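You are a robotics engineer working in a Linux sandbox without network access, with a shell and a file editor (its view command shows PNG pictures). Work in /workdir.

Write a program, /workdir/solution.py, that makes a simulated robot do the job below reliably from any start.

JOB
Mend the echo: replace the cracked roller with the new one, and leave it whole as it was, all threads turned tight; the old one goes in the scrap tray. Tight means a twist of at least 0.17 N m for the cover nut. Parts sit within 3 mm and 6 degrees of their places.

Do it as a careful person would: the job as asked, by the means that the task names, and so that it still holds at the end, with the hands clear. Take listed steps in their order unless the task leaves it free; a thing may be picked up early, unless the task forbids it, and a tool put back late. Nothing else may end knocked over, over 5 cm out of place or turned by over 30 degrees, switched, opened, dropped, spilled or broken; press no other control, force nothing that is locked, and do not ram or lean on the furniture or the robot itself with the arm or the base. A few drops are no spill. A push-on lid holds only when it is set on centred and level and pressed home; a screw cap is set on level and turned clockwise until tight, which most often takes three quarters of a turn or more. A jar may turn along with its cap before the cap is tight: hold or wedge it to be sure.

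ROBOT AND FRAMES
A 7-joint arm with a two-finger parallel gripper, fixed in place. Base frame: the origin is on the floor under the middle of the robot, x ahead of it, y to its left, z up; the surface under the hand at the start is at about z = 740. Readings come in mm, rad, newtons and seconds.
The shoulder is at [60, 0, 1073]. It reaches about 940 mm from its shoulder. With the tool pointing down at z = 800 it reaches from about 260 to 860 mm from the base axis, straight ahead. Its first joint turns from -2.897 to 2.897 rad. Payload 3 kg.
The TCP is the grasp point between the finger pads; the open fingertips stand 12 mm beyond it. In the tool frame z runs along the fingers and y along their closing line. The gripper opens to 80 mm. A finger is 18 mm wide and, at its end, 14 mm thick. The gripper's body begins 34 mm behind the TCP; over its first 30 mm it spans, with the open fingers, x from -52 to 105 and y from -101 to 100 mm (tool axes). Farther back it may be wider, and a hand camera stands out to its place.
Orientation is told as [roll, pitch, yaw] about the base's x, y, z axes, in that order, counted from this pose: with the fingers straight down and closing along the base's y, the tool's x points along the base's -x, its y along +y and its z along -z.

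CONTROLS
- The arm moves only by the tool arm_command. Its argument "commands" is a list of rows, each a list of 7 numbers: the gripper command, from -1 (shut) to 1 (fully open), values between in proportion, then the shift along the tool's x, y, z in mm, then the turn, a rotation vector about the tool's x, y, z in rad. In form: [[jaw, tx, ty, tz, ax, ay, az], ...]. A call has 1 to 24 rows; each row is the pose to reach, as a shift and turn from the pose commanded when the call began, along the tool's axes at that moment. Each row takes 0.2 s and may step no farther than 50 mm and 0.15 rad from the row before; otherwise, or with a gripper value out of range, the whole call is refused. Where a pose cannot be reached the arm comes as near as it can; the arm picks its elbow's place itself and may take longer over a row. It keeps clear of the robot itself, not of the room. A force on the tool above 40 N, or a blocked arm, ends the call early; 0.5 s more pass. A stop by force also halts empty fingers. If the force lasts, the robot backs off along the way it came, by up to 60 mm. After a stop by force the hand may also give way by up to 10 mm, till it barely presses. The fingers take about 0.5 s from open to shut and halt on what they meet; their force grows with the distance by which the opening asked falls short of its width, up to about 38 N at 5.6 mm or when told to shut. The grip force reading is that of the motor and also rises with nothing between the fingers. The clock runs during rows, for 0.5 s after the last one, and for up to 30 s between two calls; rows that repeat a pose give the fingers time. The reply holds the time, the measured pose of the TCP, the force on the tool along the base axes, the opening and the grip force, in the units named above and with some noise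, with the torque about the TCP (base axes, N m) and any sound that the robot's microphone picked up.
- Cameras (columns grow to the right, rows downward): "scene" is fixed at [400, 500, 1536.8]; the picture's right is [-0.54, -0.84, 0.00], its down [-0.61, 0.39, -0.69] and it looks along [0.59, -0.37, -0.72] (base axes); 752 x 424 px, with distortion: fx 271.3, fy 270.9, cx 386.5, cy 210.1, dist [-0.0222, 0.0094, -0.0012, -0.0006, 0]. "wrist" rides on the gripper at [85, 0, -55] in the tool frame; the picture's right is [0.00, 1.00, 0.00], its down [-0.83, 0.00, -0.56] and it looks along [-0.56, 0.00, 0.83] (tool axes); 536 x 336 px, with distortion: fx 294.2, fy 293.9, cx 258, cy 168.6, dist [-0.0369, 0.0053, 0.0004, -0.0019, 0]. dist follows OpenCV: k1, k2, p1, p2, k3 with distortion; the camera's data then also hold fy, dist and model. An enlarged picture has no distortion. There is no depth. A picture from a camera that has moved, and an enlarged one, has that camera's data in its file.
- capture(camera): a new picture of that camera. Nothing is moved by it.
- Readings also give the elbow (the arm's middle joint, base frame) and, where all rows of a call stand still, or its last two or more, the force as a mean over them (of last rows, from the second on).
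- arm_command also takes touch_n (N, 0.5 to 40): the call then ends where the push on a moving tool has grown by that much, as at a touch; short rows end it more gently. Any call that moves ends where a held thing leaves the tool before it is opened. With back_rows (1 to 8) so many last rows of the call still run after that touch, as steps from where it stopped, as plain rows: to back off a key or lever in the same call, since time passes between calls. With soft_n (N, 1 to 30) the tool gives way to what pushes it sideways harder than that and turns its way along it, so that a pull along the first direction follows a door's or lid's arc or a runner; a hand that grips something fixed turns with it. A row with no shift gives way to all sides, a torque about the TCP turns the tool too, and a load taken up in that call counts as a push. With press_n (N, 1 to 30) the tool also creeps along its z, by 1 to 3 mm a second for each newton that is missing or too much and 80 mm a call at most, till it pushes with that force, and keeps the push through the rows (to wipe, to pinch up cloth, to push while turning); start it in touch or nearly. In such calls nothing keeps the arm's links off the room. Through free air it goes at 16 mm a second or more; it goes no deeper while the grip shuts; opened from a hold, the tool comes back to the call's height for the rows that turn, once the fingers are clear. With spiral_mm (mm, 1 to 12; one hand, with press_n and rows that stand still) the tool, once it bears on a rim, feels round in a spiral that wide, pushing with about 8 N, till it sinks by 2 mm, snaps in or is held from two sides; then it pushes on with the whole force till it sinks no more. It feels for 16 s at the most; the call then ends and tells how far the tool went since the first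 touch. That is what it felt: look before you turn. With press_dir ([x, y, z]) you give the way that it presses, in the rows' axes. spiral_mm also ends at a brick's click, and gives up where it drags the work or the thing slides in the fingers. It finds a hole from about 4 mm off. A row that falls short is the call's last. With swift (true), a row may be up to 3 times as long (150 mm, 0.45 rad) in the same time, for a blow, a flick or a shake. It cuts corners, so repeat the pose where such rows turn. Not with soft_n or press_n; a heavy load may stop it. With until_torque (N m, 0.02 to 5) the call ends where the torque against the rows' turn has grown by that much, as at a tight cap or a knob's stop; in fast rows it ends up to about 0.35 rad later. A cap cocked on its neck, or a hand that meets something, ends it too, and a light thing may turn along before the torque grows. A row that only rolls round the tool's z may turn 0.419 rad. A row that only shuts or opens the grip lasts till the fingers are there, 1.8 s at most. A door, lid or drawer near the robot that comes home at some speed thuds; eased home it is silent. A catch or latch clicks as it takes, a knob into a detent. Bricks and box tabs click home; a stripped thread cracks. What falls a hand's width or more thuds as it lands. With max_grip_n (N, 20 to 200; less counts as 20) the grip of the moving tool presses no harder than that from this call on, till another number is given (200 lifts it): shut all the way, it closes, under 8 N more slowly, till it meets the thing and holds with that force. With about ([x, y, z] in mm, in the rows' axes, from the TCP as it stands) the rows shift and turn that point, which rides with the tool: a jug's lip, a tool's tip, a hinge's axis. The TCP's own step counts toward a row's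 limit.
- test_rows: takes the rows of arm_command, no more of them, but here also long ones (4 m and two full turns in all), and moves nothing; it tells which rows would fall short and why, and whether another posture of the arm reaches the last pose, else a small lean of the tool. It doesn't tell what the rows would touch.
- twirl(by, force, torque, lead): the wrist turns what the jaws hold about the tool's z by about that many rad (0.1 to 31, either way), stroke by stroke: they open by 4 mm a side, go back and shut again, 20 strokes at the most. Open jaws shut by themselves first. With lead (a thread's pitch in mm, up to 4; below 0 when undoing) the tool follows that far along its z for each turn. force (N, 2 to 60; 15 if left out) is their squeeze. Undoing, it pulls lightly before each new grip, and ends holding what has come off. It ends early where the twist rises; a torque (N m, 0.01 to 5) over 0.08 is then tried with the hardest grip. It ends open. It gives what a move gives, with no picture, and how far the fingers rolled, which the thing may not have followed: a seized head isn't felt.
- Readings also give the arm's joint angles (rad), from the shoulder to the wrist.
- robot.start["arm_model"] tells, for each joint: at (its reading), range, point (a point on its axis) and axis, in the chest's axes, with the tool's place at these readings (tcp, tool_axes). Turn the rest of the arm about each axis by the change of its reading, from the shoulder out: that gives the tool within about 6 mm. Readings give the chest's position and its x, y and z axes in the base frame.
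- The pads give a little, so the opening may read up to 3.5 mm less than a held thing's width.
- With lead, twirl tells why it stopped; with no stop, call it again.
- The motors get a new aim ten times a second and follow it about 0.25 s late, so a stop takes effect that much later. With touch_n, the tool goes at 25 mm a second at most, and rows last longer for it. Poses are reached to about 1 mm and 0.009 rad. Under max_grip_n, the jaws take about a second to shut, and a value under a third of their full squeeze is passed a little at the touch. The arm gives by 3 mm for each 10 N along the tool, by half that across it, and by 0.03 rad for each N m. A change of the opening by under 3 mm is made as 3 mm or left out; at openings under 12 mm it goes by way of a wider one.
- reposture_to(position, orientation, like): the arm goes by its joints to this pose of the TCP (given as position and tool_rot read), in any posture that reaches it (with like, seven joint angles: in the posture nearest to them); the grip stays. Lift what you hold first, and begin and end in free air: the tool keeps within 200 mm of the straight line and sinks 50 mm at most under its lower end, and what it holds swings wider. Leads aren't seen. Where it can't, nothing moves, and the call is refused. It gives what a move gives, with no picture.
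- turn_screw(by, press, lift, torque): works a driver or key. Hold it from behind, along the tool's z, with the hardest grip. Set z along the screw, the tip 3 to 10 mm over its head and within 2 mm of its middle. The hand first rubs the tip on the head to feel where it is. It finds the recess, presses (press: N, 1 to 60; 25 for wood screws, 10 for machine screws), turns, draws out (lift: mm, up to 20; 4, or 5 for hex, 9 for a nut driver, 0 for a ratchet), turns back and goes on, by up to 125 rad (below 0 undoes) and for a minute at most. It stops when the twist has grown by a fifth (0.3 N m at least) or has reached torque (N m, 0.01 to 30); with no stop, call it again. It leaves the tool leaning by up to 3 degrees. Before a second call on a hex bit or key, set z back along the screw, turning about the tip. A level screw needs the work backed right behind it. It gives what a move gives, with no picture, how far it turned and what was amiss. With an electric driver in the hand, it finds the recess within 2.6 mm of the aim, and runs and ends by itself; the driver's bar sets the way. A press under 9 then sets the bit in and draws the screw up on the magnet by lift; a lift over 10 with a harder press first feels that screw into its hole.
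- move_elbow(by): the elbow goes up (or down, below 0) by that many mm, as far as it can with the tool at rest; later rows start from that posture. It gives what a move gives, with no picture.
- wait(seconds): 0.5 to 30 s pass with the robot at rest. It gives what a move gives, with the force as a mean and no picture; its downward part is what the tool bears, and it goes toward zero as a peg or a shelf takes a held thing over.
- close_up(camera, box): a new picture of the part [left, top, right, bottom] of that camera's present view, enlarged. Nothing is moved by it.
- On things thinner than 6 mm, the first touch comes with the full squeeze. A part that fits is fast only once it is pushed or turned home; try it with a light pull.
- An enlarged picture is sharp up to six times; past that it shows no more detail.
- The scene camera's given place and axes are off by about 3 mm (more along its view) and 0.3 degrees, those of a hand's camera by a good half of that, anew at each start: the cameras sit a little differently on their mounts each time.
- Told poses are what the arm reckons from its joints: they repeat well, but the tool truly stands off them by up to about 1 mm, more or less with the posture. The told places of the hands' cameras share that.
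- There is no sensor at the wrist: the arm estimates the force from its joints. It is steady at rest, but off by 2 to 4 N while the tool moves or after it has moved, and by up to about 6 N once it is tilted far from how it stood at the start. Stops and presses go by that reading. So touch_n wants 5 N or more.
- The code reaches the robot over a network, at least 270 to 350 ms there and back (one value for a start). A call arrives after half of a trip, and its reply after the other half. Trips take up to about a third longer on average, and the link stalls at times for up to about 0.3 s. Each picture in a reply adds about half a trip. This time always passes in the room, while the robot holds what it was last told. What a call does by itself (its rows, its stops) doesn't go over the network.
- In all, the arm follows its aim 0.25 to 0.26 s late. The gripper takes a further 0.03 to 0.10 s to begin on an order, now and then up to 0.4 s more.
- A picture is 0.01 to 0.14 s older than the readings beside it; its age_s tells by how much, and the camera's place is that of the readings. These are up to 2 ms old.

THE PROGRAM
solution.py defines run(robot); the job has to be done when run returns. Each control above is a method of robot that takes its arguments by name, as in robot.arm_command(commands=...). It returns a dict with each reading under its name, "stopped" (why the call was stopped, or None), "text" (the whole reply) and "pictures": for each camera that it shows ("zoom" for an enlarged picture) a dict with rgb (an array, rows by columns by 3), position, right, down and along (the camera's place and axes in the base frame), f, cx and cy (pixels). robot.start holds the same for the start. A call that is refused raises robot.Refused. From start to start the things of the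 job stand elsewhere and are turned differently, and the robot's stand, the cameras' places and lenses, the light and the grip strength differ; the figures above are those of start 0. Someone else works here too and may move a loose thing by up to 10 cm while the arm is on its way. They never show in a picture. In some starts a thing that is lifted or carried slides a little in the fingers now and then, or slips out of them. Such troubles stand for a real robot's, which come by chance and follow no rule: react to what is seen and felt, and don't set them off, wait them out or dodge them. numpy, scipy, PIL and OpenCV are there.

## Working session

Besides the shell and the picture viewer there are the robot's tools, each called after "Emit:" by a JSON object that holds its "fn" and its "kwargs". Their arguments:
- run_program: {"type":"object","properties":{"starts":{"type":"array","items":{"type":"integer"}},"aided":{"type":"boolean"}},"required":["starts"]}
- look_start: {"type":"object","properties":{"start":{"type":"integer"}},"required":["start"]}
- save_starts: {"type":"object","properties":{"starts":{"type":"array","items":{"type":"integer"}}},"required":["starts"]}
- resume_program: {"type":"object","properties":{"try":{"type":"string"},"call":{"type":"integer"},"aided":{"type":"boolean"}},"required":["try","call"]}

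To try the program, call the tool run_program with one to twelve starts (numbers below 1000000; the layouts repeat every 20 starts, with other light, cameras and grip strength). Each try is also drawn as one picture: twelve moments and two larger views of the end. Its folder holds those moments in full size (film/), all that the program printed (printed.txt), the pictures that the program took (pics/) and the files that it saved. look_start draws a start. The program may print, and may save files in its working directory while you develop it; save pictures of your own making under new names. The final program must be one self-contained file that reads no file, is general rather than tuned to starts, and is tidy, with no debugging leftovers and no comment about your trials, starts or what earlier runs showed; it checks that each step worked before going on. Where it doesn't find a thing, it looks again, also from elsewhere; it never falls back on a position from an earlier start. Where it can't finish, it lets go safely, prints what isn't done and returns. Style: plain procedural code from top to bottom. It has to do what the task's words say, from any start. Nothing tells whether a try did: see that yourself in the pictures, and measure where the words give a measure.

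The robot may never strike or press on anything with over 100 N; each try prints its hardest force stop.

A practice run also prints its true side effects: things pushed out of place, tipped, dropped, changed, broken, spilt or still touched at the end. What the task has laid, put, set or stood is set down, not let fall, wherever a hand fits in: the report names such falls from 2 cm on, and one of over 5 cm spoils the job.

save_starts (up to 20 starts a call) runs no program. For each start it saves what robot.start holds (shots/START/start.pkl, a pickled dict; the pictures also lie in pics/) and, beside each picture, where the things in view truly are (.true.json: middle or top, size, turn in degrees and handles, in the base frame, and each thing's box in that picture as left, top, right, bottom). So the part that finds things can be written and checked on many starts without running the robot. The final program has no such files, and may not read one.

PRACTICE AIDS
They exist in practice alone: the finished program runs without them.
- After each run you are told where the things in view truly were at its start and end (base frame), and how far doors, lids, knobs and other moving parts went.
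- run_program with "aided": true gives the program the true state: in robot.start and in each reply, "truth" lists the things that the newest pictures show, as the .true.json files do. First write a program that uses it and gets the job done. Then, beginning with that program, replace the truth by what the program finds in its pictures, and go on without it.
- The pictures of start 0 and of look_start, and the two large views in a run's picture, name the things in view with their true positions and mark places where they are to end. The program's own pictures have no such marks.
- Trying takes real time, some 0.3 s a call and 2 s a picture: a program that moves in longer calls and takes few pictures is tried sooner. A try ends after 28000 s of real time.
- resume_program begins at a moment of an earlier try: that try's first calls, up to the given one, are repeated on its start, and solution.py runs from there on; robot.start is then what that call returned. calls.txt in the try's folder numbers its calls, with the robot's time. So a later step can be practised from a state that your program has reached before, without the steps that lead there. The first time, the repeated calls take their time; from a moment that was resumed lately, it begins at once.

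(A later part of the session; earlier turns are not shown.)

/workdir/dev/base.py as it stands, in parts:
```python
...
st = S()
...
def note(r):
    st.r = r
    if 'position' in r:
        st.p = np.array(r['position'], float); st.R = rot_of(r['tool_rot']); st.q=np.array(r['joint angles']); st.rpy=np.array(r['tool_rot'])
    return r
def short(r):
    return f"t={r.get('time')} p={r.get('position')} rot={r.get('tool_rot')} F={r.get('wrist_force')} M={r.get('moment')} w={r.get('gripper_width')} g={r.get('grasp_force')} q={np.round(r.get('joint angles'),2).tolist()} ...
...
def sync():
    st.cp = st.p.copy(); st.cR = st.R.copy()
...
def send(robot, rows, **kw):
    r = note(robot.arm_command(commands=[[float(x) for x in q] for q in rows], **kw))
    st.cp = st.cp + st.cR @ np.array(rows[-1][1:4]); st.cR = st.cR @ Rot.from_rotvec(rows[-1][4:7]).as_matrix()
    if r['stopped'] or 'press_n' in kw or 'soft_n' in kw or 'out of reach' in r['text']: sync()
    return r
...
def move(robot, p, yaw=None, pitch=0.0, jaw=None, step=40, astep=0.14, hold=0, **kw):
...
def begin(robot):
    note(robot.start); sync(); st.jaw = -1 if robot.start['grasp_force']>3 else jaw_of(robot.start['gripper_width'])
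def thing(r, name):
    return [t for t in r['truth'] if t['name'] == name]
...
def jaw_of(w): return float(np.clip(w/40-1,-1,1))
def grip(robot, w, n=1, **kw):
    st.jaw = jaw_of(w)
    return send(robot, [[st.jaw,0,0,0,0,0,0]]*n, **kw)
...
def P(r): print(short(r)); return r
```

```bash
cd /workdir; grep -E " 83[34]\.[0-9]" runs/012_start8/calls.txt; cat dev/base.py > solution.py; cat >> solution.py <<'EOF'
def run(robot):
    note(robot.wait(seconds=0.5)); sync(); st.jaw=jaw_of(36)
    def T(names=('cover nut','tape echo')): 
        r=robot.capture(camera='wrist')
        for t in r['truth']:
            if t['name'] in names and t['centre'][2]>760: print('     ',t['name'],t['centre'],t['yaw'],t['tilt'],t['foot_top_z'])
        return r
    p=np.array([681.0,289.6,851.0])
    P(move(robot,p,1.5))
    P(grip(robot,0,max_grip_n=200)); T()
    for i in range(24):
        r=P(send(robot, [[-1,0,0,0,0,0,0.1]]*3))
        if i%3==2: T()
EOF
```

```text
250 833.9 s twirl
251 834.2 s capture
```

Emit:
{"fn": "resume_program", "kwargs": {"try": "runs/012_start8", "call": 251, "aided": true}}

```text
start 8: the program ran to its end; ended at 798 s after 37 calls; force stops 1, the hardest at 40 N; side effects: none; picture: runs/013_start8/film.png
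truly, at the start (base frame, mm): tape echo middle [661.0, 388.0, 794.0], turned -67.0 degrees; new roller middle [471.0, 246.0, 747.0], turned 109.0 degrees; head cover middle [643.0, 380.0, 826.0], turned -67.0 degrees; cover nut middle [604.0, 470.0, 844.0], turned -67.0 degrees; cover nut middle [682.0, 290.0, 844.0], turned -67.0 degrees; cracked roller middle [657.0, 347.0, 811.0], turned -67.0 degrees; scrap tray top [785.0, 184.0, 744.0], turned 16.0 degrees
truly, at the end (base frame, mm): tape echo middle [675.0, 385.0, 794.0], turned -59.0 degrees; head cover middle [658.0, 374.0, 826.0], turned -59.0 degrees; cover nut middle [607.0, 459.0, 846.0], turned -174.0 degrees; cover nut middle [512.0, 358.0, 747.0], turned 98.0 degrees; scrap tray middle [786.0, 184.0, 753.0], turned 16.0 degrees; echo leaflet middle [876.0, 533.0, 873.0], turned -44.0 degrees; caddy middle [328.0, 540.0, 766.0], turned -45.0 degrees
84.4 p=[681.4, 290.8, 851.1] rot=[-0.002, -0.002, -0.1] F=[0.3, 0.3, 0.3] M=[0.02, 0.07, -0.14] w=0.0 g=36.1 q=[1.37, 1.46, -1.44, 1.56, 1.46, 1.44, -0.08] stop=None mean force=[0.38, 0.27, 0.33] stops so far=1, the hardest at 40 N
t=785.8 p=[681.4, 290.7, 851.1] rot=[-0.002, -0.002, -0.197] F=[-0.2, -0.8, 0.3] M=[0.16, -0.05, 0.11] w=0.0 g=35.9 q=[1.37, 1.46, -1.44, 1.56, 1.45, 1.44, 0.02] stop=None mean force=[-0.21, -0.79, 0.26] stops so far=1, the hardest at 40 N
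t=787.3 p=[681.4, 290.7, 851.1] rot=[-0.002, -0.002, -0.301] F=[0.1, -0.7, 0.2] M=[0.18, 0.16, -0.04] w=0.0 g=36.5 q=[1.37, 1.45, -1.44, 1.56, 1.45, 1.44, 0.13] stop=None mean force=[0.13, -0.74, 0.24] stops so far=1, the hardest at 40 N
      tape echo [675.0, 385.0, 794.0] -59.0 0 [740.0, 847.0]
      cover nut [607.0, 459.0, 846.0] -174.0 0 [839.0, 854.0]
t=789.2 p=[681.5, 290.5, 851.4] rot=[0.0, -0.004, -0.394] F=[0.1, -0.7, 0.5] M=[0.05, 0.0, 0.05] w=0.0 g=36.3 q=[1.37, 1.46, -1.44, 1.56, 1.46, 1.44, 0.22] stop=None mean force=[0.09, -0.51, 0.54] stops so far=1, the hardest at 40 N
t=790.7 p=[681.5, 290.4, 851.3] rot=[-0.002, -0.004, -0.496] F=[0.1, -0.1, 0.9] M=[-0.02, 0.04, 0.05] w=0.0 g=36.1 q=[1.36, 1.42, -1.4, 1.56, 1.41, 1.4, 0.33] stop=None mean force=[0.21, -0.12, 0.85] stops so far=1, the hardest at 40 N
t=792.1 p=[681.4, 290.4, 851.1] rot=[-0.002, -0.004, -0.598] F=[-0.4, 0.5, -0.1] M=[0.04, -0.1, 0.07] w=0.0 g=36.2 q=[1.36, 1.42, -1.4, 1.56, 1.41, 1.4, 0.43] stop=None mean force=[-0.39, 0.45, -0.09] stops so far=1, the hardest at 40 N
      tape echo [675.0, 385.0, 794.0] -59.0 0 [740.0, 847.0]
      cover nut [607.0, 459.0, 846.0] -174.0 0 [839.0, 854.0]
t=794.0 p=[681.4, 290.5, 851.0] rot=[-0.002, -0.004, -0.694] F=[-0.7, 0.3, -0.2] M=[0.02, -0.09, 0.1] w=0.0 g=36.6 q=[1.36, 1.41, -1.4, 1.56, 1.4, 1.4, 0.52] stop=None mean force=[-0.77, 0.28, -0.11] stops so far=1, the hardest at 40 N
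t=795.5 p=[681.3, 290.5, 851.1] rot=[-0.002, -0.003, -0.798] F=[-0.5, 0.4, -0.7] M=[0.07, 0.09, 0.08] w=0.0 g=36.2 q=[1.36, 1.42, -1.41, 1.56, 1.42, 1.41, 0.63] stop=None mean force=[-0.58, 0.53, -0.55] stops so far=1, the hardest at 40 N
t=796.9 p=[681.3, 290.5, 851.0] rot=[-0.002, -0.004, -0.895] F=[-0.2, 0.2, 0.3] M=[-0.04, -0.06, -0.08] w=0.0 g=36.7 q=[1.36, 1.42, -1.41, 1.56, 1.41, 1.41, 0.73] stop=None mean force=[-0.21, 0.17, 0.28] stops so far=1, the hardest at 40 N
      tape echo [675.0, 385.0, 794.0] -59.0 0 [740.0, 847.0]
      cover nut [607.0, 459.0, 846.0] -174.0 0 [839.0, 854.0]
```

```bash
cd /workdir; cat runs/013_start8/printed.txt | sed 's/q=\[[^]]*\]//; s/mean force=\[[^]]*\]//' | cut -c1-330 ;  tail -2 runs/013_start8/calls.txt
```

```text
t=756.9 p=[676.0, 295.2, 854.6] rot=[-0.001, -0.001, 1.513] F=[-23.2, 5.4, 9.9] M=[-0.24, -0.14, 0.2] w=33.5 g=0.1  stop=None stops so far=1, the hardest at 40 N
t=758.4 p=[681.3, 290.1, 851.3] rot=[-0.002, -0.002, 1.503] F=[-0.6, 0.4, 0.3] M=[-0.09, -0.04, 0.05] w=0.0 g=36.3  stop=None  stops so far=1, the hardest at 40 N
      tape echo [675.0, 385.0, 794.0] -59.0 0 [740.0, 847.0]
      cover nut [607.0, 459.0, 846.0] -174.0 0 [839.0, 854.0]
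t=760.3 p=[681.2, 290.2, 851.4] rot=[-0.002, -0.002, 1.4] F=[-0.3, 0.2, 0.3] M=[0.0, 0.03, 0.11] w=0.0 g=36.5  stop=None  stops so far=1, the hardest at 40 N
t=761.8 p=[681.1, 290.2, 851.3] rot=[-0.002, -0.002, 1.306] F=[-0.2, 0.0, 0.1] M=[0.01, -0.03, 0.05] w=0.0 g=36.6  stop=None  stops so far=1, the hardest at 40 N
t=763.2 p=[681.2, 290.3, 851.3] rot=[0.0, -0.002, 1.201] F=[-1.4, 0.1, 0.6] M=[-0.01, -0.12, -0.01] w=0.0 g=36.6  stop=None  stops so far=1, the hardest at 40 N
      tape echo [675.0, 385.0, 794.0] -59.0 0 [740.0, 847.0]
      cover nut [607.0, 459.0, 846.0] -174.0 0 [839.0, 854.0]
t=765.1 p=[681.2, 290.2, 851.3] rot=[-0.002, -0.002, 1.101] F=[-0.8, 0.1, 0.7] M=[0.07, -0.14, 0.1] w=0.0 g=36.4  stop=None  stops so far=1, the hardest at 40 N
t=766.6 p=[681.2, 290.2, 851.3] rot=[-0.002, -0.002, 1.006] F=[-0.5, 0.6, 0.4] M=[0.09, -0.07, -0.01] w=0.0 g=35.9  stop=None  stops so far=1, the hardest at 40 N
t=768.0 p=[681.2, 290.2, 851.3] rot=[-0.002, -0.002, 0.902] F=[0.5, 0.5, 0.3] M=[0.08, 0.15, 0.01] w=0.0 g=36.1  stop=None  stops so far=1, the hardest at 40 N
      tape echo [675.0, 385.0, 794.0] -59.0 0 [740.0, 847.0]
      cover nut [607.0, 459.0, 846.0] -174.0 0 [839.0, 854.0]
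t=770.0 p=[680.9, 290.3, 850.7] rot=[0.0, 0.0, 0.801] F=[-0.6, -0.2, -0.2] M=[0.04, -0.13, 0.2] w=0.0 g=36.3  stop=None  stops so far=1, the hardest at 40 N
t=771.4 p=[681.0, 290.3, 850.7] rot=[0.0, -0.002, 0.703] F=[-1.0, 0.4, 0.5] M=[0.0, -0.11, 0.15] w=0.0 g=36.2  stop=None  stops so far=1, the hardest at 40 N
t=772.8 p=[681.0, 290.4, 850.7] rot=[0.0, -0.002, 0.602] F=[-0.7, 1.1, 0.5] M=[0.0, -0.04, 0.06] w=0.0 g=35.9  stop=None  stops so far=1, the hardest at 40 N
      tape echo [675.0, 385.0, 794.0] -59.0 0 [740.0, 847.0]
      cover nut [607.0, 459.0, 846.0] -174.0 0 [839.0, 854.0]
t=774.8 p=[681.0, 290.0, 850.9] rot=[0.0, 0.0, 0.501] F=[-0.7, 0.5, 0.6] M=[0.01, -0.05, 0.04] w=0.0 g=36.1  stop=None  stops so far=1, the hardest at 40 N
t=776.2 p=[681.0, 290.1, 850.9] rot=[0.0, -0.002, 0.403] F=[-0.3, 0.3, 0.2] M=[0.03, 0.06, -0.03] w=0.0 g=36.2  stop=None  stops so far=1, the hardest at 40 N
t=777.6 p=[680.9, 290.1, 850.8] rot=[0.0, -0.002, 0.302] F=[-0.5, 0.1, -1.1] M=[-0.01, 0.05, 0.06] w=0.0 g=36.2  stop=None  stops so far=1, the hardest at 40 N
      tape echo [675.0, 385.0, 794.0] -59.0 0 [740.0, 847.0]
      cover nut [607.0, 459.0, 846.0] -174.0 0 [839.0, 854.0]
t=779.6 p=[681.4, 290.8, 850.8] rot=[-0.002, -0.002, 0.202] F=[-0.2, -0.1, -0.3] M=[0.05, -0.03, -0.03] w=0.0 g=35.6  stop=None  stops so far=1, the hardest at 40 N
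t=781.0 p=[681.3, 290.7, 850.6] rot=[-0.002, -0.001, 0.101] F=[0.2, -0.2, 0.3] M=[-0.07, 0.05, -0.01] w=0.0 g=35.9  stop=None  stops so far=1, the hardest at 40 N
t=782.5 p=[681.2, 290.7, 851.1] rot=[-0.002, 0.0, 0.004] F=[0.7, -0.4, 0.7] M=[0.02, 0.09, 0.06] w=0.0 g=36.1  stop=None  stops so far=1, the hardest at 40 N
      tape echo [675.0, 385.0, 794.0] -59.0 0 [740.0, 847.0]
      cover nut [607.0, 459.0, 846.0] -174.0 0 [839.0, 854.0]
t=784.4 p=[681.4, 290.8, 851.1] rot=[-0.002, -0.002, -0.1] F=[0.3, 0.3, 0.3] M=[0.02, 0.07, -0.14] w=0.0 g=36.1  stop=None  stops so far=1, the hardest at 40 N
t=785.8 p=[681.4, 290.7, 851.1] rot=[-0.002, -0.002, -0.197] F=[-0.2, -0.8, 0.3] M=[0.16, -0.05, 0.11] w=0.0 g=35.9  stop=None  stops so far=1, the hardest at 40 N
t=787.3 p=[681.4, 290.7, 851.1] rot=[-0.002, -0.002, -0.301] F=[0.1, -0.7, 0.2] M=[0.18, 0.16, -0.04] w=0.0 g=36.5  stop=None  stops so far=1, the hardest at 40 N
      tape echo [675.0, 385.0, 794.0] -59.0 0 [740.0, 847.0]
      cover nut [607.0, 459.0, 846.0] -174.0 0 [839.0, 854.0]
t=789.2 p=[681.5, 290.5, 851.4] rot=[0.0, -0.004, -0.394] F=[0.1, -0.7, 0.5] M=[0.05, 0.0, 0.05] w=0.0 g=36.3  stop=None  stops so far=1, the hardest at 40 N
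t=790.7 p=[681.5, 290.4, 851.3] rot=[-0.002, -0.004, -0.496] F=[0.1, -0.1, 0.9] M=[-0.02, 0.04, 0.05] w=0.0 g=36.1  stop=None  stops so far=1, the hardest at 40 N
t=792.1 p=[681.4, 290.4, 851.1] rot=[-0.002, -0.004, -0.598] F=[-0.4, 0.5, -0.1] M=[0.04, -0.1, 0.07] w=0.0 g=36.2  stop=None  stops so far=1, the hardest at 40 N
      tape echo [675.0, 385.0, 794.0] -59.0 0 [740.0, 847.0]
      cover nut [607.0, 459.0, 846.0] -174.0 0 [839.0, 854.0]
t=794.0 p=[681.4, 290.5, 851.0] rot=[-0.002, -0.004, -0.694] F=[-0.7, 0.3, -0.2] M=[0.02, -0.09, 0.1] w=0.0 g=36.6  stop=None  stops so far=1, the hardest at 40 N
t=795.5 p=[681.3, 290.5, 851.1] rot=[-0.002, -0.003, -0.798] F=[-0.5, 0.4, -0.7] M=[0.07, 0.09, 0.08] w=0.0 g=36.2  stop=None  stops so far=1, the hardest at 40 N
t=796.9 p=[681.3, 290.5, 851.0] rot=[-0.002, -0.004, -0.895] F=[-0.2, 0.2, 0.3] M=[-0.04, -0.06, -0.08] w=0.0 g=36.7  stop=None  stops so far=1, the hardest at 40 N
      tape echo [675.0, 385.0, 794.0] -59.0 0 [740.0, 847.0]
      cover nut [607.0, 459.0, 846.0] -174.0 0 [839.0, 854.0]
287 796.9 s arm_command
288 797.2 s capture
```

```bash
cd /workdir; cat dev/base.py > solution.py; cat >> solution.py <<'EOF'
def run(robot):
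    begin(robot)
    e = thing(robot.start,'head cover')[0]
    c = np.array(e['centre']); yaw = np.radians(e['yaw'])
    Y = yaw+np.pi/2
    p = np.array(thing(robot.start,'cover nut')[0]['centre']); p[2]=851
    def T(): 
        r=robot.capture(camera='wrist')
        print('     ',[(t['name'],t['centre'],t['yaw']) for t in r['truth'] if t['name'] in ('cover nut','tape echo')])
    def Q(r): print('yaw',r['tool_rot'][2],'M',r['moment'],'F',r['wrist_force'],'g',r['grasp_force'],'w',r['gripper_width'],r.get('heard'),r['stopped'])
    move(robot, p+[0,0,50], Y+0.8, jaw=jaw_of(40)); move(robot, p, Y+0.8, touch_n=8)
    P(grip(robot,0,max_grip_n=200)); T()
    print('undo')
    for i in range(10):
        Q(send(robot, [[-1,0,0,0,0,0,-0.05]]*2))
    T()
    print('tighten')
    for i in range(40):
        Q(send(robot, [[-1,0,0,0,0,0,0.06]]*2))
        if i%5==4: T()
EOF
```

```text
(no output)
```

Emit:
{"fn": "run_program", "kwargs": {"starts": [3], "aided": true}}

```text
start 3: the program ran to its end; ended at 77 s after 63 calls; force stops 0; side effects: te nut0 is still touched; picture: runs/014_start3/film.png
truly, at the start (base frame, mm): tape echo middle [528.0, 130.0, 794.0], turned -52.0 degrees; new roller middle [676.0, 237.0, 747.0], turned 88.0 degrees; head cover middle [512.0, 118.0, 826.0], turned -52.0 degrees; cover nut middle [452.0, 195.0, 844.0], turned -52.0 degrees; cover nut middle [573.0, 41.0, 844.0], turned -52.0 degrees; scrap tray top [799.0, 99.0, 744.0], turned -45.0 degrees
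truly, at the end (base frame, mm): tape echo middle [528.0, 130.0, 794.0], turned -52.0 degrees; new roller middle [676.0, 237.0, 747.0], turned 88.0 degrees; head cover middle [512.0, 118.0, 826.0], turned -52.0 degrees; cover nut middle [452.0, 195.0, 844.0], turned -93.0 degrees; scrap tray top [799.0, 99.0, 744.0], turned -45.0 degrees; caddy middle [293.0, 434.0, 766.0], turned -45.0 degrees; scrap tray middle [799.0, 99.0, 753.0], turned -45.0 degrees; echo leaflet middle [821.0, 387.0, 873.0], turned -40.0 degrees
9 w 22.7 None None
yaw 0.949 M [0.15, 0.19, 0.21] F [0.5, 2.9, 2.9] g 46.9 w 22.7 None None
yaw 0.89 M [0.09, -0.01, 0.38] F [-3.3, 2.7, 4.4] g 46.9 w 22.7 None None
yaw 0.835 M [0.04, -0.09, 0.47] F [-0.4, 3.5, 1.8] g 47.7 w 22.7 None None
yaw 0.773 M [0.0, -0.02, 0.42] F [0.0, 3.2, 2.4] g 47.0 w 22.7 None None
      [('tape echo', [528.0, 130.0, 794.0], -52.0), ('cover nut', [452.0, 195.0, 844.0], -87.0), ('cover nut', [573.0, 41.0, 844.0], -52.0)]
yaw 0.715 M [0.27, -0.08, 0.27] F [-2.4, 1.8, 2.4] g 46.8 w 22.7 None None
yaw 0.649 M [0.09, -0.09, 0.31] F [-0.7, 1.4, 2.6] g 46.8 w 22.9 None None
yaw 0.59 M [0.18, 0.06, 0.24] F [-1.5, -0.2, 4.4] g 47.4 w 23.0 None None
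yaw 0.529 M [0.07, 0.16, 0.16] F [-0.7, 2.5, 2.4] g 46.6 w 23.0 None None
yaw 0.466 M [0.08, -0.26, 0.34] F [-2.1, 1.6, 1.4] g 47.0 w 23.0 None None
      [('tape echo', [528.0, 130.0, 794.0], -52.0), ('cover nut', [452.0, 195.0, 844.0], -90.0), ('cover nut', [573.0, 41.0, 844.0], -52.0)]
yaw 0.403 M [0.08, 0.19, 0.25] F [0.1, 3.8, 2.3] g 47.2 w 22.9 None None
yaw 0.339 M [0.25, 0.25, 0.0] F [4.3, 1.4, 1.2] g 46.8 w 22.7 None None
yaw 0.288 M [0.27, 0.11, 0.24] F [-0.5, 2.2, 2.4] g 47.1 w 22.7 None None
yaw 0.232 M [0.41, -0.05, 0.29] F [-0.6, 1.6, 2.3] g 46.8 w 22.7 None None
yaw 0.176 M [0.15, 0.12, 0.23] F [0.9, 3.4, 2.0] g 47.4 w 22.7 None None
      [('tape echo', [528.0, 130.0, 794.0], -52.0), ('cover nut', [452.0, 195.0, 844.0], -91.0), ('cover nut', [573.0, 41.0, 844.0], -52.0)]
yaw 0.11 M [0.14, -0.04, 0.28] F [1.8, 2.4, 2.2] g 46.2 w 22.9 None None
yaw 0.053 M [-0.03, 0.1, 0.15] F [1.7, 4.5, 3.3] g 47.4 w 23.0 None None
yaw -0.012 M [0.22, 0.13, 0.1] F [2.4, 0.5, 2.8] g 46.8 w 23.0 None None
yaw -0.073 M [0.13, 0.08, 0.13] F [2.0, 0.3, 1.6] g 47.3 w 23.0 None None
yaw -0.133 M [0.03, 0.16, 0.06] F [1.7, 0.7, 0.2] g 47.0 w 22.9 None None
      [('tape echo', [528.0, 130.0, 794.0], -52.0), ('cover nut', [452.0, 195.0, 844.0], -92.0), ('cover nut', [573.0, 41.0, 844.0], -52.0)]
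yaw -0.197 M [0.15, 0.12, 0.15] F [1.2, -0.2, 0.6] g 47.1 w 22.7 None None
yaw -0.253 M [0.03, 0.29, 0.05] F [2.5, -0.3, 1.8] g 46.1 w 22.7 None None
yaw -0.312 M [0.21, 0.03, 0.27] F [0.2, -1.0, 1.9] g 47.0 w 22.7 None None
yaw -0.365 M [0.03, 0.04, 0.34] F [1.2, 0.4, 0.6] g 46.7 w 22.7 None None
yaw -0.431 M [0.06, 0.42, 0.25] F [2.3, -0.7, 1.2] g 47.1 w 22.9 None None
      [('tape echo', [528.0, 130.0, 794.0], -52.0), ('cover nut', [452.0, 195.0, 844.0], -93.0), ('cover nut', [573.0, 41.0, 844.0], -52.0)]
```

```bash
cd /workdir; cat runs/014_start3/printed.txt | cut -c1-230
```

```text
t=7.1 p=[451.5, 194.6, 850.7] rot=[-0.002, 0.0, 1.466] F=[-1.7, -1.2, 3.5] M=[0.21, 0.03, 0.22] w=22.7 g=46.7 q=[0.58, 0.12, -0.11, 2.61, 0.03, 0.41, -1.03] stop=None mean force=[-0.51, -1.11, 3.61]
      [('tape echo', [528.0, 130.0, 794.0], -52.0), ('cover nut', [452.0, 195.0, 844.0], -51.0), ('cover nut', [573.0, 41.0, 844.0], -52.0)]
undo
yaw 1.51 M [-0.01, -0.17, 0.27] F [0.3, 0.6, 3.6] g 47.0 w 22.7 None None
yaw 1.565 M [0.06, 0.02, 0.2] F [1.9, 0.1, 2.8] g 47.1 w 22.7 None None
yaw 1.613 M [0.14, -0.03, 0.19] F [2.1, -0.4, 1.4] g 47.6 w 22.7 None None
yaw 1.66 M [0.03, 0.07, 0.19] F [1.8, 1.3, 2.0] g 47.1 w 22.7 None None
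yaw 1.712 M [0.08, -0.08, 0.12] F [0.9, 1.7, 3.2] g 47.2 w 22.7 None None
yaw 1.759 M [0.28, 0.0, 0.1] F [2.2, -1.0, 2.4] g 46.6 w 22.7 None None
yaw 1.815 M [0.17, 0.14, 0.14] F [4.0, 0.4, 2.8] g 47.3 w 22.7 None None
yaw 1.862 M [0.02, -0.05, 0.13] F [1.2, 1.7, 1.1] g 46.7 w 22.7 None None
yaw 1.913 M [0.1, -0.02, 0.18] F [1.0, 0.9, 1.1] g 47.3 w 22.7 None None
yaw 1.96 M [0.15, 0.0, 0.17] F [1.7, -0.3, 1.4] g 47.0 w 22.7 None None
      [('tape echo', [528.0, 130.0, 794.0], -52.0), ('cover nut', [452.0, 195.0, 844.0], -23.0), ('cover nut', [573.0, 41.0, 844.0], -52.0)]
tighten
yaw 1.904 M [0.05, -0.12, 0.04] F [0.6, 0.4, 3.5] g 46.9 w 22.7 None None
yaw 1.841 M [-0.09, 0.04, -0.02] F [1.1, 1.9, 2.6] g 46.9 w 22.7 None None
yaw 1.787 M [0.02, -0.06, 0.09] F [0.2, 0.3, 2.3] g 46.8 w 22.7 None None
yaw 1.722 M [0.09, 0.13, 0.13] F [1.7, -0.3, 2.9] g 47.4 w 22.7 None None
yaw 1.66 M [0.38, 0.12, -0.03] F [2.8, -2.0, 1.9] g 46.7 w 22.7 None None
      [('tape echo', [528.0, 130.0, 794.0], -52.0), ('cover nut', [452.0, 195.0, 844.0], -40.0), ('cover nut', [573.0, 41.0, 844.0], -52.0)]
yaw 1.606 M [0.06, -0.07, 0.08] F [1.2, 0.9, 2.4] g 46.7 w 22.7 None None
yaw 1.545 M [0.19, 0.13, 0.11] F [2.0, -0.3, 1.7] g 46.7 w 22.7 None None
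yaw 1.485 M [0.24, 0.12, 0.1] F [2.2, -0.4, 2.0] g 47.4 w 22.7 None None
yaw 1.422 M [-0.09, 0.2, 0.08] F [2.1, 1.3, 3.3] g 46.8 w 22.7 None None
yaw 1.363 M [0.2, 0.16, 0.09] F [0.7, -0.8, 2.7] g 47.1 w 22.7 None None
      [('tape echo', [528.0, 130.0, 794.0], -52.0), ('cover nut', [452.0, 195.0, 844.0], -57.0), ('cover nut', [573.0, 41.0, 844.0], -52.0)]
yaw 1.304 M [0.34, 0.36, 0.11] F [3.2, -0.6, 1.9] g 47.3 w 22.7 None None
yaw 1.243 M [0.11, 0.34, 0.16] F [2.9, 1.1, 2.0] g 47.0 w 22.7 None None
yaw 1.185 M [0.13, 0.48, 0.2] F [3.2, 1.2, 4.1] g 47.2 w 22.7 None None
yaw 1.124 M [0.16, 0.14, 0.27] F [3.0, -0.4, 1.2] g 46.6 w 22.7 None None
yaw 1.072 M [0.13, 0.13, 0.2] F [0.0, 2.4, 2.1] g 45.9 w 22.7 None None
      [('tape echo', [528.0, 130.0, 794.0], -52.0), ('cover nut', [452.0, 195.0, 844.0], -73.0), ('cover nut', [573.0, 41.0, 844.0], -52.0)]
yaw 1.007 M [0.25, 0.19, 0.3] F [0.3, 2.3, 1.7] g 46.9 w 22.7 None None
yaw 0.949 M [0.15, 0.19, 0.21] F [0.5, 2.9, 2.9] g 46.9 w 22.7 None None
yaw 0.89 M [0.09, -0.01, 0.38] F [-3.3, 2.7, 4.4] g 46.9 w 22.7 None None
yaw 0.835 M [0.04, -0.09, 0.47] F [-0.4, 3.5, 1.8] g 47.7 w 22.7 None None
yaw 0.773 M [0.0, -0.02, 0.42] F [0.0, 3.2, 2.4] g 47.0 w 22.7 None None
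      [('tape echo', [528.0, 130.0, 794.0], -52.0), ('cover nut', [452.0, 195.0, 844.0], -87.0), ('cover nut', [573.0, 41.0, 844.0], -52.0)]
yaw 0.715 M [0.27, -0.08, 0.27] F [-2.4, 1.8, 2.4] g 46.8 w 22.7 None None
yaw 0.649 M [0.09, -0.09, 0.31] F [-0.7, 1.4, 2.6] g 46.8 w 22.9 None None
yaw 0.59 M [0.18, 0.06, 0.24] F [-1.5, -0.2, 4.4] g 47.4 w 23.0 None None
yaw 0.529 M [0.07, 0.16, 0.16] F [-0.7, 2.5, 2.4] g 46.6 w 23.0 None None
yaw 0.466 M [0.08, -0.26, 0.34] F [-2.1, 1.6, 1.4] g 47.0 w 23.0 None None
      [('tape echo', [528.0, 130.0, 794.0], -52.0), ('cover nut', [452.0, 195.0, 844.0], -90.0), ('cover nut', [573.0, 41.0, 844.0], -52.0)]
yaw 0.403 M [0.08, 0.19, 0.25] F [0.1, 3.8, 2.3] g 47.2 w 22.9 None None
yaw 0.339 M [0.25, 0.25, 0.0] F [4.3, 1.4, 1.2] g 46.8 w 22.7 None None
yaw 0.288 M [0.27, 0.11, 0.24] F [-0.5, 2.2, 2.4] g 47.1 w 22.7 None None
yaw 0.232 M [0.41, -0.05, 0.29] F [-0.6, 1.6, 2.3] g 46.8 w 22.7 None None
yaw 0.176 M [0.15, 0.12, 0.23] F [0.9, 3.4, 2.0] g 47.4 w 22.7 None None
      [('tape echo', [528.0, 130.0, 794.0], -52.0), ('cover nut', [452.0, 195.0, 844.0], -91.0), ('cover nut', [573.0, 41.0, 844.0], -52.0)]
yaw 0.11 M [0.14, -0.04, 0.28] F [1.8, 2.4, 2.2] g 46.2 w 22.9 None None
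yaw 0.053 M [-0.03, 0.1, 0.15] F [1.7, 4.5, 3.3] g 47.4 w 23.0 None None
yaw -0.012 M [0.22, 0.13, 0.1] F [2.4, 0.5, 2.8] g 46.8 w 23.0 None None
yaw -0.073 M [0.13, 0.08, 0.13] F [2.0, 0.3, 1.6] g 47.3 w 23.0 None None
yaw -0.133 M [0.03, 0.16, 0.06] F [1.7, 0.7, 0.2] g 47.0 w 22.9 None None
      [('tape echo', [528.0, 130.0, 794.0], -52.0), ('cover nut', [452.0, 195.0, 844.0], -92.0), ('cover nut', [573.0, 41.0, 844.0], -52.0)]
yaw -0.197 M [0.15, 0.12, 0.15] F [1.2, -0.2, 0.6] g 47.1 w 22.7 None None
yaw -0.253 M [0.03, 0.29, 0.05] F [2.5, -0.3, 1.8] g 46.1 w 22.7 None None
yaw -0.312 M [0.21, 0.03, 0.27] F [0.2, -1.0, 1.9] g 47.0 w 22.7 None None
yaw -0.365 M [0.03, 0.04, 0.34] F [1.2, 0.4, 0.6] g 46.7 w 22.7 None None
yaw -0.431 M [0.06, 0.42, 0.25] F [2.3, -0.7, 1.2] g 47.1 w 22.9 None None
      [('tape echo', [528.0, 130.0, 794.0], -52.0), ('cover nut', [452.0, 195.0, 844.0], -93.0), ('cover nut', [573.0, 41.0, 844.0], -52.0)]
```

```bash
cd /workdir; cat dev/base.py > solution.py; cat >> solution.py <<'EOF'
def run(robot):
    begin(robot)
    log=[]
    def shot(tag):
        r=robot.capture(camera='wrist'); log.append(dict(tag=tag,pic=r['pictures']['wrist'],p=st.p.copy(),R=st.R.copy(),q=st.q.copy(),truth=r['truth']))
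    e = thing(robot.start,'tape echo')[0]
    c = np.array(e['centre']); yaw = np.radians(e['yaw']); Y=yaw+np.pi/2
    az=np.arctan2(c[1],c[0]-60)
    for da in (-0.4,0,0.4):
        a=az+da
        r=move(robot,[60+490*np.cos(a),490*np.sin(a),1070],a,0.33,hold=1); shot('survey')
        if 'out of reach' in r['text']: print(short(r))
    for y,z,back in ((Y,980,50),(az+2.35,910,50),(az+0.8,910,40),(az-0.8,910,50),(Y,900,30)):
        r=move(robot,[c[0]-back*np.cos(y),c[1]-back*np.sin(y),z],y,hold=1); shot('cal')
        if 'out of reach' in r['text']: print(short(r))
    print(st.q, grip(robot,0,max_grip_n=200)['grasp_force'])
    pickle.dump(dict(log=log,start=robot.start),open('data.pkl','wb'))
EOF
```

```text
(no output)
```

Emit:
{"fn": "run_program", "kwargs": {"starts": [20,22,23,24,26,27,29,30,32,35,37,39], "aided": true}}

```text
start 20: the program ran to its end; ended at 28 s after 17 calls; force stops 0; side effects: none; picture: runs/015_start20/film.png
truly, at the start (base frame, mm): tape echo middle [600.0, 324.0, 794.0], turned -20.0 degrees; new roller middle [575.0, 16.0, 747.0], turned 74.0 degrees; head cover middle [593.0, 305.0, 826.0], turned -20.0 degrees; cover nut middle [501.0, 338.0, 844.0], turned -20.0 degrees; cover nut middle [685.0, 272.0, 844.0], turned -20.0 degrees; cracked roller middle [627.0, 293.0, 811.0], turned -20.0 degrees; scrap tray top [728.0, 113.0, 744.0], turned -87.0 degrees
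truly, at the end (base frame, mm): tape echo middle [600.0, 324.0, 794.0], turned -20.0 degrees; head cover middle [593.0, 305.0, 826.0], turned -20.0 degrees; cover nut middle [501.0, 338.0, 844.0], turned -20.0 degrees; cover nut middle [685.0, 272.0, 844.0], turned -20.0 degrees; echo leaflet middle [855.0, 437.0, 873.0], turned -43.0 degrees; caddy middle [293.0, 434.0, 766.0], turned -45.0 degrees
[ 0.138  0.422  0.386  1.998 -0.223  0.757 -0.567] 32.3

start 22: the program ran to its end; ended at 27 s after 17 calls; force stops 0; side effects: none; picture: runs/015_start22/film.png
truly, at the start (base frame, mm): tape echo middle [621.0, 154.0, 794.0], turned -44.0 degrees; new roller middle [504.0, 99.0, 747.0], turned -32.0 degrees; head cover middle [607.0, 140.0, 826.0], turned -44.0 degrees; cover nut middle [537.0, 209.0, 844.0], turned -44.0 degrees; cover nut middle [677.0, 72.0, 844.0], turned -44.0 degrees; scrap tray top [799.0, 28.0, 744.0], turned -45.0 degrees
truly, at the end (base frame, mm): tape echo middle [621.0, 154.0, 794.0], turned -44.0 degrees; new roller middle [504.0, 99.0, 747.0], turned -32.0 degrees; head cover middle [607.0, 140.0, 826.0], turned -44.0 degrees; cover nut middle [537.0, 209.0, 844.0], turned -44.0 degrees; cover nut middle [677.0, 72.0, 844.0], turned -44.0 degrees; scrap tray top [799.0, 28.0, 744.0], turned -45.0 degrees; scrap tray middle [799.0, 28.0, 753.0], turned -45.0 degrees; echo leaflet middle [854.0, 318.0, 873.0], turned -35.0 degrees; caddy middle [293.0, 363.0, 766.0], turned -45.0 degrees
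[ 0.14   0.274  0.101  2.19  -0.045  0.682 -0.531] 30.7

start 23: the program ran to its end; ended at 28 s after 17 calls; force stops 0; side effects: none; picture: runs/015_start23/film.png
truly, at the start (base frame, mm): tape echo middle [528.0, 130.0, 794.0], turned -52.0 degrees; new roller middle [676.0, 237.0, 747.0], turned 88.0 degrees; head cover middle [512.0, 118.0, 826.0], turned -52.0 degrees; cover nut middle [452.0, 195.0, 844.0], turned -52.0 degrees; cover nut middle [573.0, 41.0, 844.0], turned -52.0 degrees; scrap tray top [799.0, 99.0, 744.0], turned -45.0 degrees
truly, at the end (base frame, mm): tape echo middle [528.0, 130.0, 794.0], turned -52.0 degrees; new roller middle [676.0, 237.0, 747.0], turned 88.0 degrees; head cover middle [512.0, 118.0, 826.0], turned -52.0 degrees; cover nut middle [452.0, 195.0, 844.0], turned -52.0 degrees; cover nut middle [573.0, 41.0, 844.0], turned -52.0 degrees; scrap tray top [799.0, 99.0, 744.0], turned -45.0 degrees; scrap tray middle [799.0, 99.0, 753.0], turned -45.0 degrees; echo leaflet middle [821.0, 387.0, 873.0], turned -40.0 degrees; caddy middle [293.0, 434.0, 766.0], turned -45.0 degrees
[ 0.463  0.035 -0.215  2.539  0.012  0.565 -0.429] 24.5

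start 24: the program ran to its end; ended at 30 s after 17 calls; force stops 0; side effects: none; picture: runs/015_start24/film.png
truly, at the start (base frame, mm): tape echo middle [585.0, 65.0, 794.0], turned -52.0 degrees; new roller middle [657.0, 274.0, 747.0], turned -77.0 degrees; head cover middle [570.0, 53.0, 826.0], turned -52.0 degrees; cover nut middle [509.0, 130.0, 844.0], turned -52.0 degrees; cover nut middle [630.0, -24.0, 844.0], turned -52.0 degrees; scrap tray top [749.0, 196.0, 744.0], turned 141.0 degrees; caddy middle [328.0, 399.0, 766.0], turned -45.0 degrees; head cleaner bottle middle [304.0, 608.0, 780.0], turned -45.0 degrees; duster middle [163.0, 595.0, 756.0], its own corners [[71.0, 667.0, 742.0], [91.0, 563.0, 741.0], [169.0, 470.0, 741.0], [215.0, 638.0, 741.0]], 29% lying open
truly, at the end (base frame, mm): tape echo middle [585.0, 65.0, 794.0], turned -52.0 degrees; new roller middle [657.0, 274.0, 747.0], turned -77.0 degrees; head cover middle [570.0, 53.0, 826.0], turned -52.0 degrees; cover nut middle [509.0, 130.0, 844.0], turned -52.0 degrees; cover nut middle [630.0, -24.0, 844.0], turned -52.0 degrees; scrap tray top [749.0, 196.0, 744.0], turned 141.0 degrees; scrap tray middle [749.0, 196.0, 753.0], turned 141.0 degrees
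[ 0.812  0.19  -0.707  2.384  0.213  0.618 -0.721] 35.5

start 26: the program ran to its end; ended at 29 s after 17 calls; force stops 0; side effects: none; picture: runs/015_start26/film.png
truly, at the start (base frame, mm): tape echo middle [536.0, 388.0, 794.0], turned -1.0 degrees; new roller middle [564.0, 141.0, 747.0], turned -152.0 degrees; head cover middle [535.0, 369.0, 826.0], turned -1.0 degrees; cover nut middle [437.0, 371.0, 844.0], turned -1.0 degrees; cover nut middle [633.0, 367.0, 844.0], turned -1.0 degrees; scrap tray top [693.0, 205.0, 744.0], turned -45.0 degrees
truly, at the end (base frame, mm): tape echo middle [536.0, 388.0, 794.0], turned -1.0 degrees; head cover middle [535.0, 369.0, 826.0], turned -1.0 degrees; cover nut middle [437.0, 371.0, 844.0], turned -1.0 degrees; cover nut middle [633.0, 367.0, 844.0], turned -1.0 degrees; echo leaflet middle [745.0, 547.0, 873.0], turned -45.0 degrees; caddy middle [187.0, 540.0, 766.0], turned -45.0 degrees
[ 0.33   0.386  0.323  2.046 -0.173  0.735 -0.789] 33.4

start 27: the program ran to its end; ended at 29 s after 17 calls; force stops 0; side effects: none; picture: runs/015_start27/film.png
truly, at the start (base frame, mm): tape echo middle [461.0, 182.0, 794.0], turned -42.0 degrees; new roller middle [331.0, 336.0, 747.0], turned -138.0 degrees; head cover middle [448.0, 168.0, 826.0], turned -42.0 degrees; cover nut middle [375.0, 233.0, 844.0], turned -42.0 degrees; cover nut middle [521.0, 102.0, 844.0], turned -42.0 degrees; scrap tray top [533.0, 371.0, 744.0], turned 173.0 degrees; caddy middle [222.0, 505.0, 766.0], turned -45.0 degrees
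truly, at the end (base frame, mm): tape echo middle [461.0, 182.0, 794.0], turned -42.0 degrees; new roller middle [331.0, 336.0, 747.0], turned -138.0 degrees; head cover middle [448.0, 168.0, 826.0], turned -42.0 degrees; cover nut middle [375.0, 233.0, 844.0], turned -42.0 degrees; cover nut middle [521.0, 102.0, 844.0], turned -42.0 degrees; scrap tray top [533.0, 371.0, 744.0], turned 173.0 degrees; scrap tray middle [533.0, 371.0, 753.0], turned 173.0 degrees; caddy middle [222.0, 505.0, 766.0], turned -45.0 degrees
[ 1.196 -0.115 -0.826  2.679 -0.161  0.548 -0.323] 34.0

start 29: the program ran to its end; ended at 28 s after 17 calls; force stops 0; side effects: none; picture: runs/015_start29/film.png
truly, at the start (base frame, mm): tape echo middle [525.0, 142.0, 794.0], turned -42.0 degrees; new roller middle [617.0, 290.0, 747.0], turned 86.0 degrees; head cover middle [512.0, 128.0, 826.0], turned -42.0 degrees; cover nut middle [439.0, 193.0, 844.0], turned -42.0 degrees; cover nut middle [585.0, 63.0, 844.0], turned -42.0 degrees; scrap tray top [522.0, 387.0, 744.0], turned 138.0 degrees
truly, at the end (base frame, mm): tape echo middle [525.0, 142.0, 794.0], turned -42.0 degrees; new roller middle [617.0, 290.0, 747.0], turned 86.0 degrees; head cover middle [512.0, 128.0, 826.0], turned -42.0 degrees; cover nut middle [439.0, 193.0, 844.0], turned -42.0 degrees; cover nut middle [585.0, 63.0, 844.0], turned -42.0 degrees; scrap tray top [522.0, 387.0, 744.0], turned 138.0 degrees; scrap tray middle [522.0, 387.0, 753.0], turned 138.0 degrees
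[ 0.171  0.04   0.091  2.529 -0.007  0.572 -0.569] 30.2

start 30: the program ran to its end; ended at 28 s after 17 calls; force stops 0; side effects: none; picture: runs/015_start30/film.png
truly, at the start (base frame, mm): tape echo middle [545.0, 135.0, 794.0], turned -24.0 degrees; new roller middle [442.0, 293.0, 747.0], turned -52.0 degrees; head cover middle [537.0, 117.0, 826.0], turned -24.0 degrees; cover nut middle [447.0, 157.0, 844.0], turned -24.0 degrees; cover nut middle [626.0, 78.0, 844.0], turned -24.0 degrees; scrap tray top [799.0, 28.0, 744.0], turned -45.0 degrees; caddy middle [293.0, 363.0, 766.0], turned -45.0 degrees
truly, at the end (base frame, mm): tape echo middle [545.0, 135.0, 794.0], turned -24.0 degrees; new roller middle [442.0, 293.0, 747.0], turned -52.0 degrees; head cover middle [537.0, 117.0, 826.0], turned -24.0 degrees; cover nut middle [447.0, 157.0, 844.0], turned -24.0 degrees; cover nut middle [626.0, 78.0, 844.0], turned -24.0 degrees; scrap tray top [799.0, 28.0, 744.0], turned -45.0 degrees; scrap tray middle [799.0, 28.0, 753.0], turned -45.0 degrees; echo leaflet middle [817.0, 288.0, 873.0], turned -41.0 degrees; caddy middle [293.0, 363.0, 766.0], turned -45.0 degrees
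[ 0.442  0.101 -0.215  2.449  0.038  0.593 -0.956] 26.2

start 32: the program ran to its end; ended at 31 s after 17 calls; force stops 0; side effects: none; picture: runs/015_start32/film.png
truly, at the start (base frame, mm): tape echo middle [590.0, 407.0, 794.0], turned -44.0 degrees; new roller middle [388.0, 383.0, 747.0], turned 180.0 degrees; head cover middle [576.0, 393.0, 826.0], turned -44.0 degrees; cover nut middle [506.0, 461.0, 844.0], turned -44.0 degrees; cover nut middle [647.0, 325.0, 844.0], turned -44.0 degrees; scrap tray top [764.0, 276.0, 744.0], turned -45.0 degrees; caddy middle [257.0, 611.0, 766.0], turned -45.0 degrees
truly, at the end (base frame, mm): tape echo middle [590.0, 407.0, 794.0], turned -44.0 degrees; new roller middle [388.0, 383.0, 747.0], turned 180.0 degrees; head cover middle [576.0, 393.0, 826.0], turned -44.0 degrees; cover nut middle [506.0, 461.0, 844.0], turned -44.0 degrees; cover nut middle [647.0, 325.0, 844.0], turned -44.0 degrees; scrap tray top [764.0, 276.0, 744.0], turned -45.0 degrees; scrap tray middle [764.0, 276.0, 753.0], turned -45.0 degrees; echo leaflet middle [793.0, 575.0, 873.0], turned -49.0 degrees; caddy middle [257.0, 611.0, 766.0], turned -45.0 degrees
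[ 0.997  0.506 -0.38   1.864  0.248  0.819 -0.316] 29.5

start 35: the program ran to its end; ended at 28 s after 17 calls; force stops 0; side effects: none; picture: runs/015_start35/film.png
truly, at the start (base frame, mm): tape echo middle [465.0, 279.0, 794.0], turned -33.0 degrees; new roller middle [457.0, 21.0, 747.0], turned 147.0 degrees; head cover middle [454.0, 262.0, 826.0], turned -33.0 degrees; cover nut middle [372.0, 316.0, 844.0], turned -33.0 degrees; cover nut middle [536.0, 209.0, 844.0], turned -33.0 degrees; scrap tray top [577.0, 42.0, 744.0], turned -29.0 degrees
truly, at the end (base frame, mm): tape echo middle [465.0, 279.0, 794.0], turned -33.0 degrees; new roller middle [457.0, 21.0, 747.0], turned 147.0 degrees; head cover middle [454.0, 262.0, 826.0], turned -33.0 degrees; cover nut middle [372.0, 316.0, 844.0], turned -33.0 degrees; cover nut middle [536.0, 209.0, 844.0], turned -33.0 degrees; scrap tray top [577.0, 42.0, 744.0], turned -29.0 degrees; scrap tray middle [577.0, 42.0, 753.0], turned -29.0 degrees; caddy middle [222.0, 434.0, 766.0], turned -45.0 degrees; echo leaflet middle [745.0, 401.0, 873.0], turned -51.0 degrees
[ 0.693  0.051 -0.113  2.517  0.009  0.574 -0.422] 28.4

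start 37: the program ran to its end; ended at 27 s after 17 calls; force stops 0; side effects: none; picture: runs/015_start37/film.png
truly, at the start (base frame, mm): tape echo middle [178.0, 459.0, 794.0], turned 46.0 degrees; new roller middle [-28.0, 510.0, 747.0], turned -169.0 degrees; head cover middle [192.0, 446.0, 826.0], turned 46.0 degrees; cover nut middle [124.0, 375.0, 844.0], turned 46.0 degrees; cover nut middle [260.0, 516.0, 844.0], turned 46.0 degrees; scrap tray top [395.0, 585.0, 744.0], turned 0.0 degrees; scrap tray middle [395.0, 585.0, 753.0], turned 0.0 degrees
truly, at the end (base frame, mm): tape echo middle [178.0, 459.0, 794.0], turned 46.0 degrees; new roller middle [-28.0, 510.0, 747.0], turned -169.0 degrees; head cover middle [192.0, 446.0, 826.0], turned 46.0 degrees; cover nut middle [124.0, 375.0, 844.0], turned 46.0 degrees; cover nut middle [260.0, 516.0, 844.0], turned 46.0 degrees; scrap tray top [395.0, 585.0, 744.0], turned 0.0 degrees; scrap tray middle [395.0, 585.0, 753.0], turned 0.0 degrees; echo leaflet middle [197.0, 842.0, 873.0], turned 3.0 degrees; caddy middle [-200.0, 464.0, 766.0], turned 0.0 degrees
[ 1.079  0.042  0.182  2.525 -0.012  0.579 -1.107] 29.5

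start 39: the program ran to its end; ended at 29 s after 17 calls; force stops 0; side effects: none; picture: runs/015_start39/film.png
truly, at the start (base frame, mm): tape echo middle [743.0, 233.0, 794.0], turned -50.0 degrees; new roller middle [454.0, 199.0, 747.0], turned 30.0 degrees; head cover middle [728.0, 220.0, 826.0], turned -50.0 degrees; cover nut middle [666.0, 296.0, 844.0], turned -50.0 degrees; cover nut middle [791.0, 145.0, 844.0], turned -50.0 degrees; scrap tray top [580.0, 93.0, 744.0], turned 106.0 degrees; scrap tray middle [580.0, 93.0, 753.0], turned 106.0 degrees
truly, at the end (base frame, mm): tape echo middle [743.0, 233.0, 794.0], turned -50.0 degrees; new roller middle [454.0, 199.0, 747.0], turned 30.0 degrees; head cover middle [728.0, 220.0, 826.0], turned -50.0 degrees; cover nut middle [666.0, 296.0, 844.0], turned -50.0 degrees; cover nut middle [791.0, 145.0, 844.0], turned -50.0 degrees; scrap tray top [580.0, 93.0, 744.0], turned 106.0 degrees; scrap tray middle [580.0, 93.0, 753.0], turned 106.0 degrees; echo leaflet middle [856.0, 438.0, 873.0], turned -47.0 degrees
[ 0.358  0.632 -0.052  1.606  0.037  0.906 -0.408] 20.3
```

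```bash
cd /workdir; ls runs; ls runs/015_start20; for d in runs/01[5-9]* runs/02*; do cat $d/printed.txt | cut -c1-200; done
```

```text
002_start1
003_start1
004_start8
005_start8
006_start8
007_start8
008_start8
009_start8
010_start8
011_start8
012_start8
013_start8
014_start3
015_start20
015_start22
015_start23
015_start24
015_start26
015_start27
015_start29
015_start30
015_start32
015_start35
015_start37
015_start39
calls.txt
data.pkl
film
film.png
pics
printed.txt
solution.py
[ 0.138  0.422  0.386  1.998 -0.223  0.757 -0.567] 32.3
[ 0.14   0.274  0.101  2.19  -0.045  0.682 -0.531] 30.7
[ 0.463  0.035 -0.215  2.539  0.012  0.565 -0.429] 24.5
[ 0.812  0.19  -0.707  2.384  0.213  0.618 -0.721] 35.5
[ 0.33   0.386  0.323  2.046 -0.173  0.735 -0.789] 33.4
[ 1.196 -0.115 -0.826  2.679 -0.161  0.548 -0.323] 34.0
[ 0.171  0.04   0.091  2.529 -0.007  0.572 -0.569] 30.2
[ 0.442  0.101 -0.215  2.449  0.038  0.593 -0.956] 26.2
[ 0.997  0.506 -0.38   1.864  0.248  0.819 -0.316] 29.5
[ 0.693  0.051 -0.113  2.517  0.009  0.574 -0.422] 28.4
[ 1.079  0.042  0.182  2.525 -0.012  0.579 -1.107] 29.5
[ 0.358  0.632 -0.052  1.606  0.037  0.906 -0.408] 20.3cat: 'runs/02*/printed.txt': No such file or directory
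```

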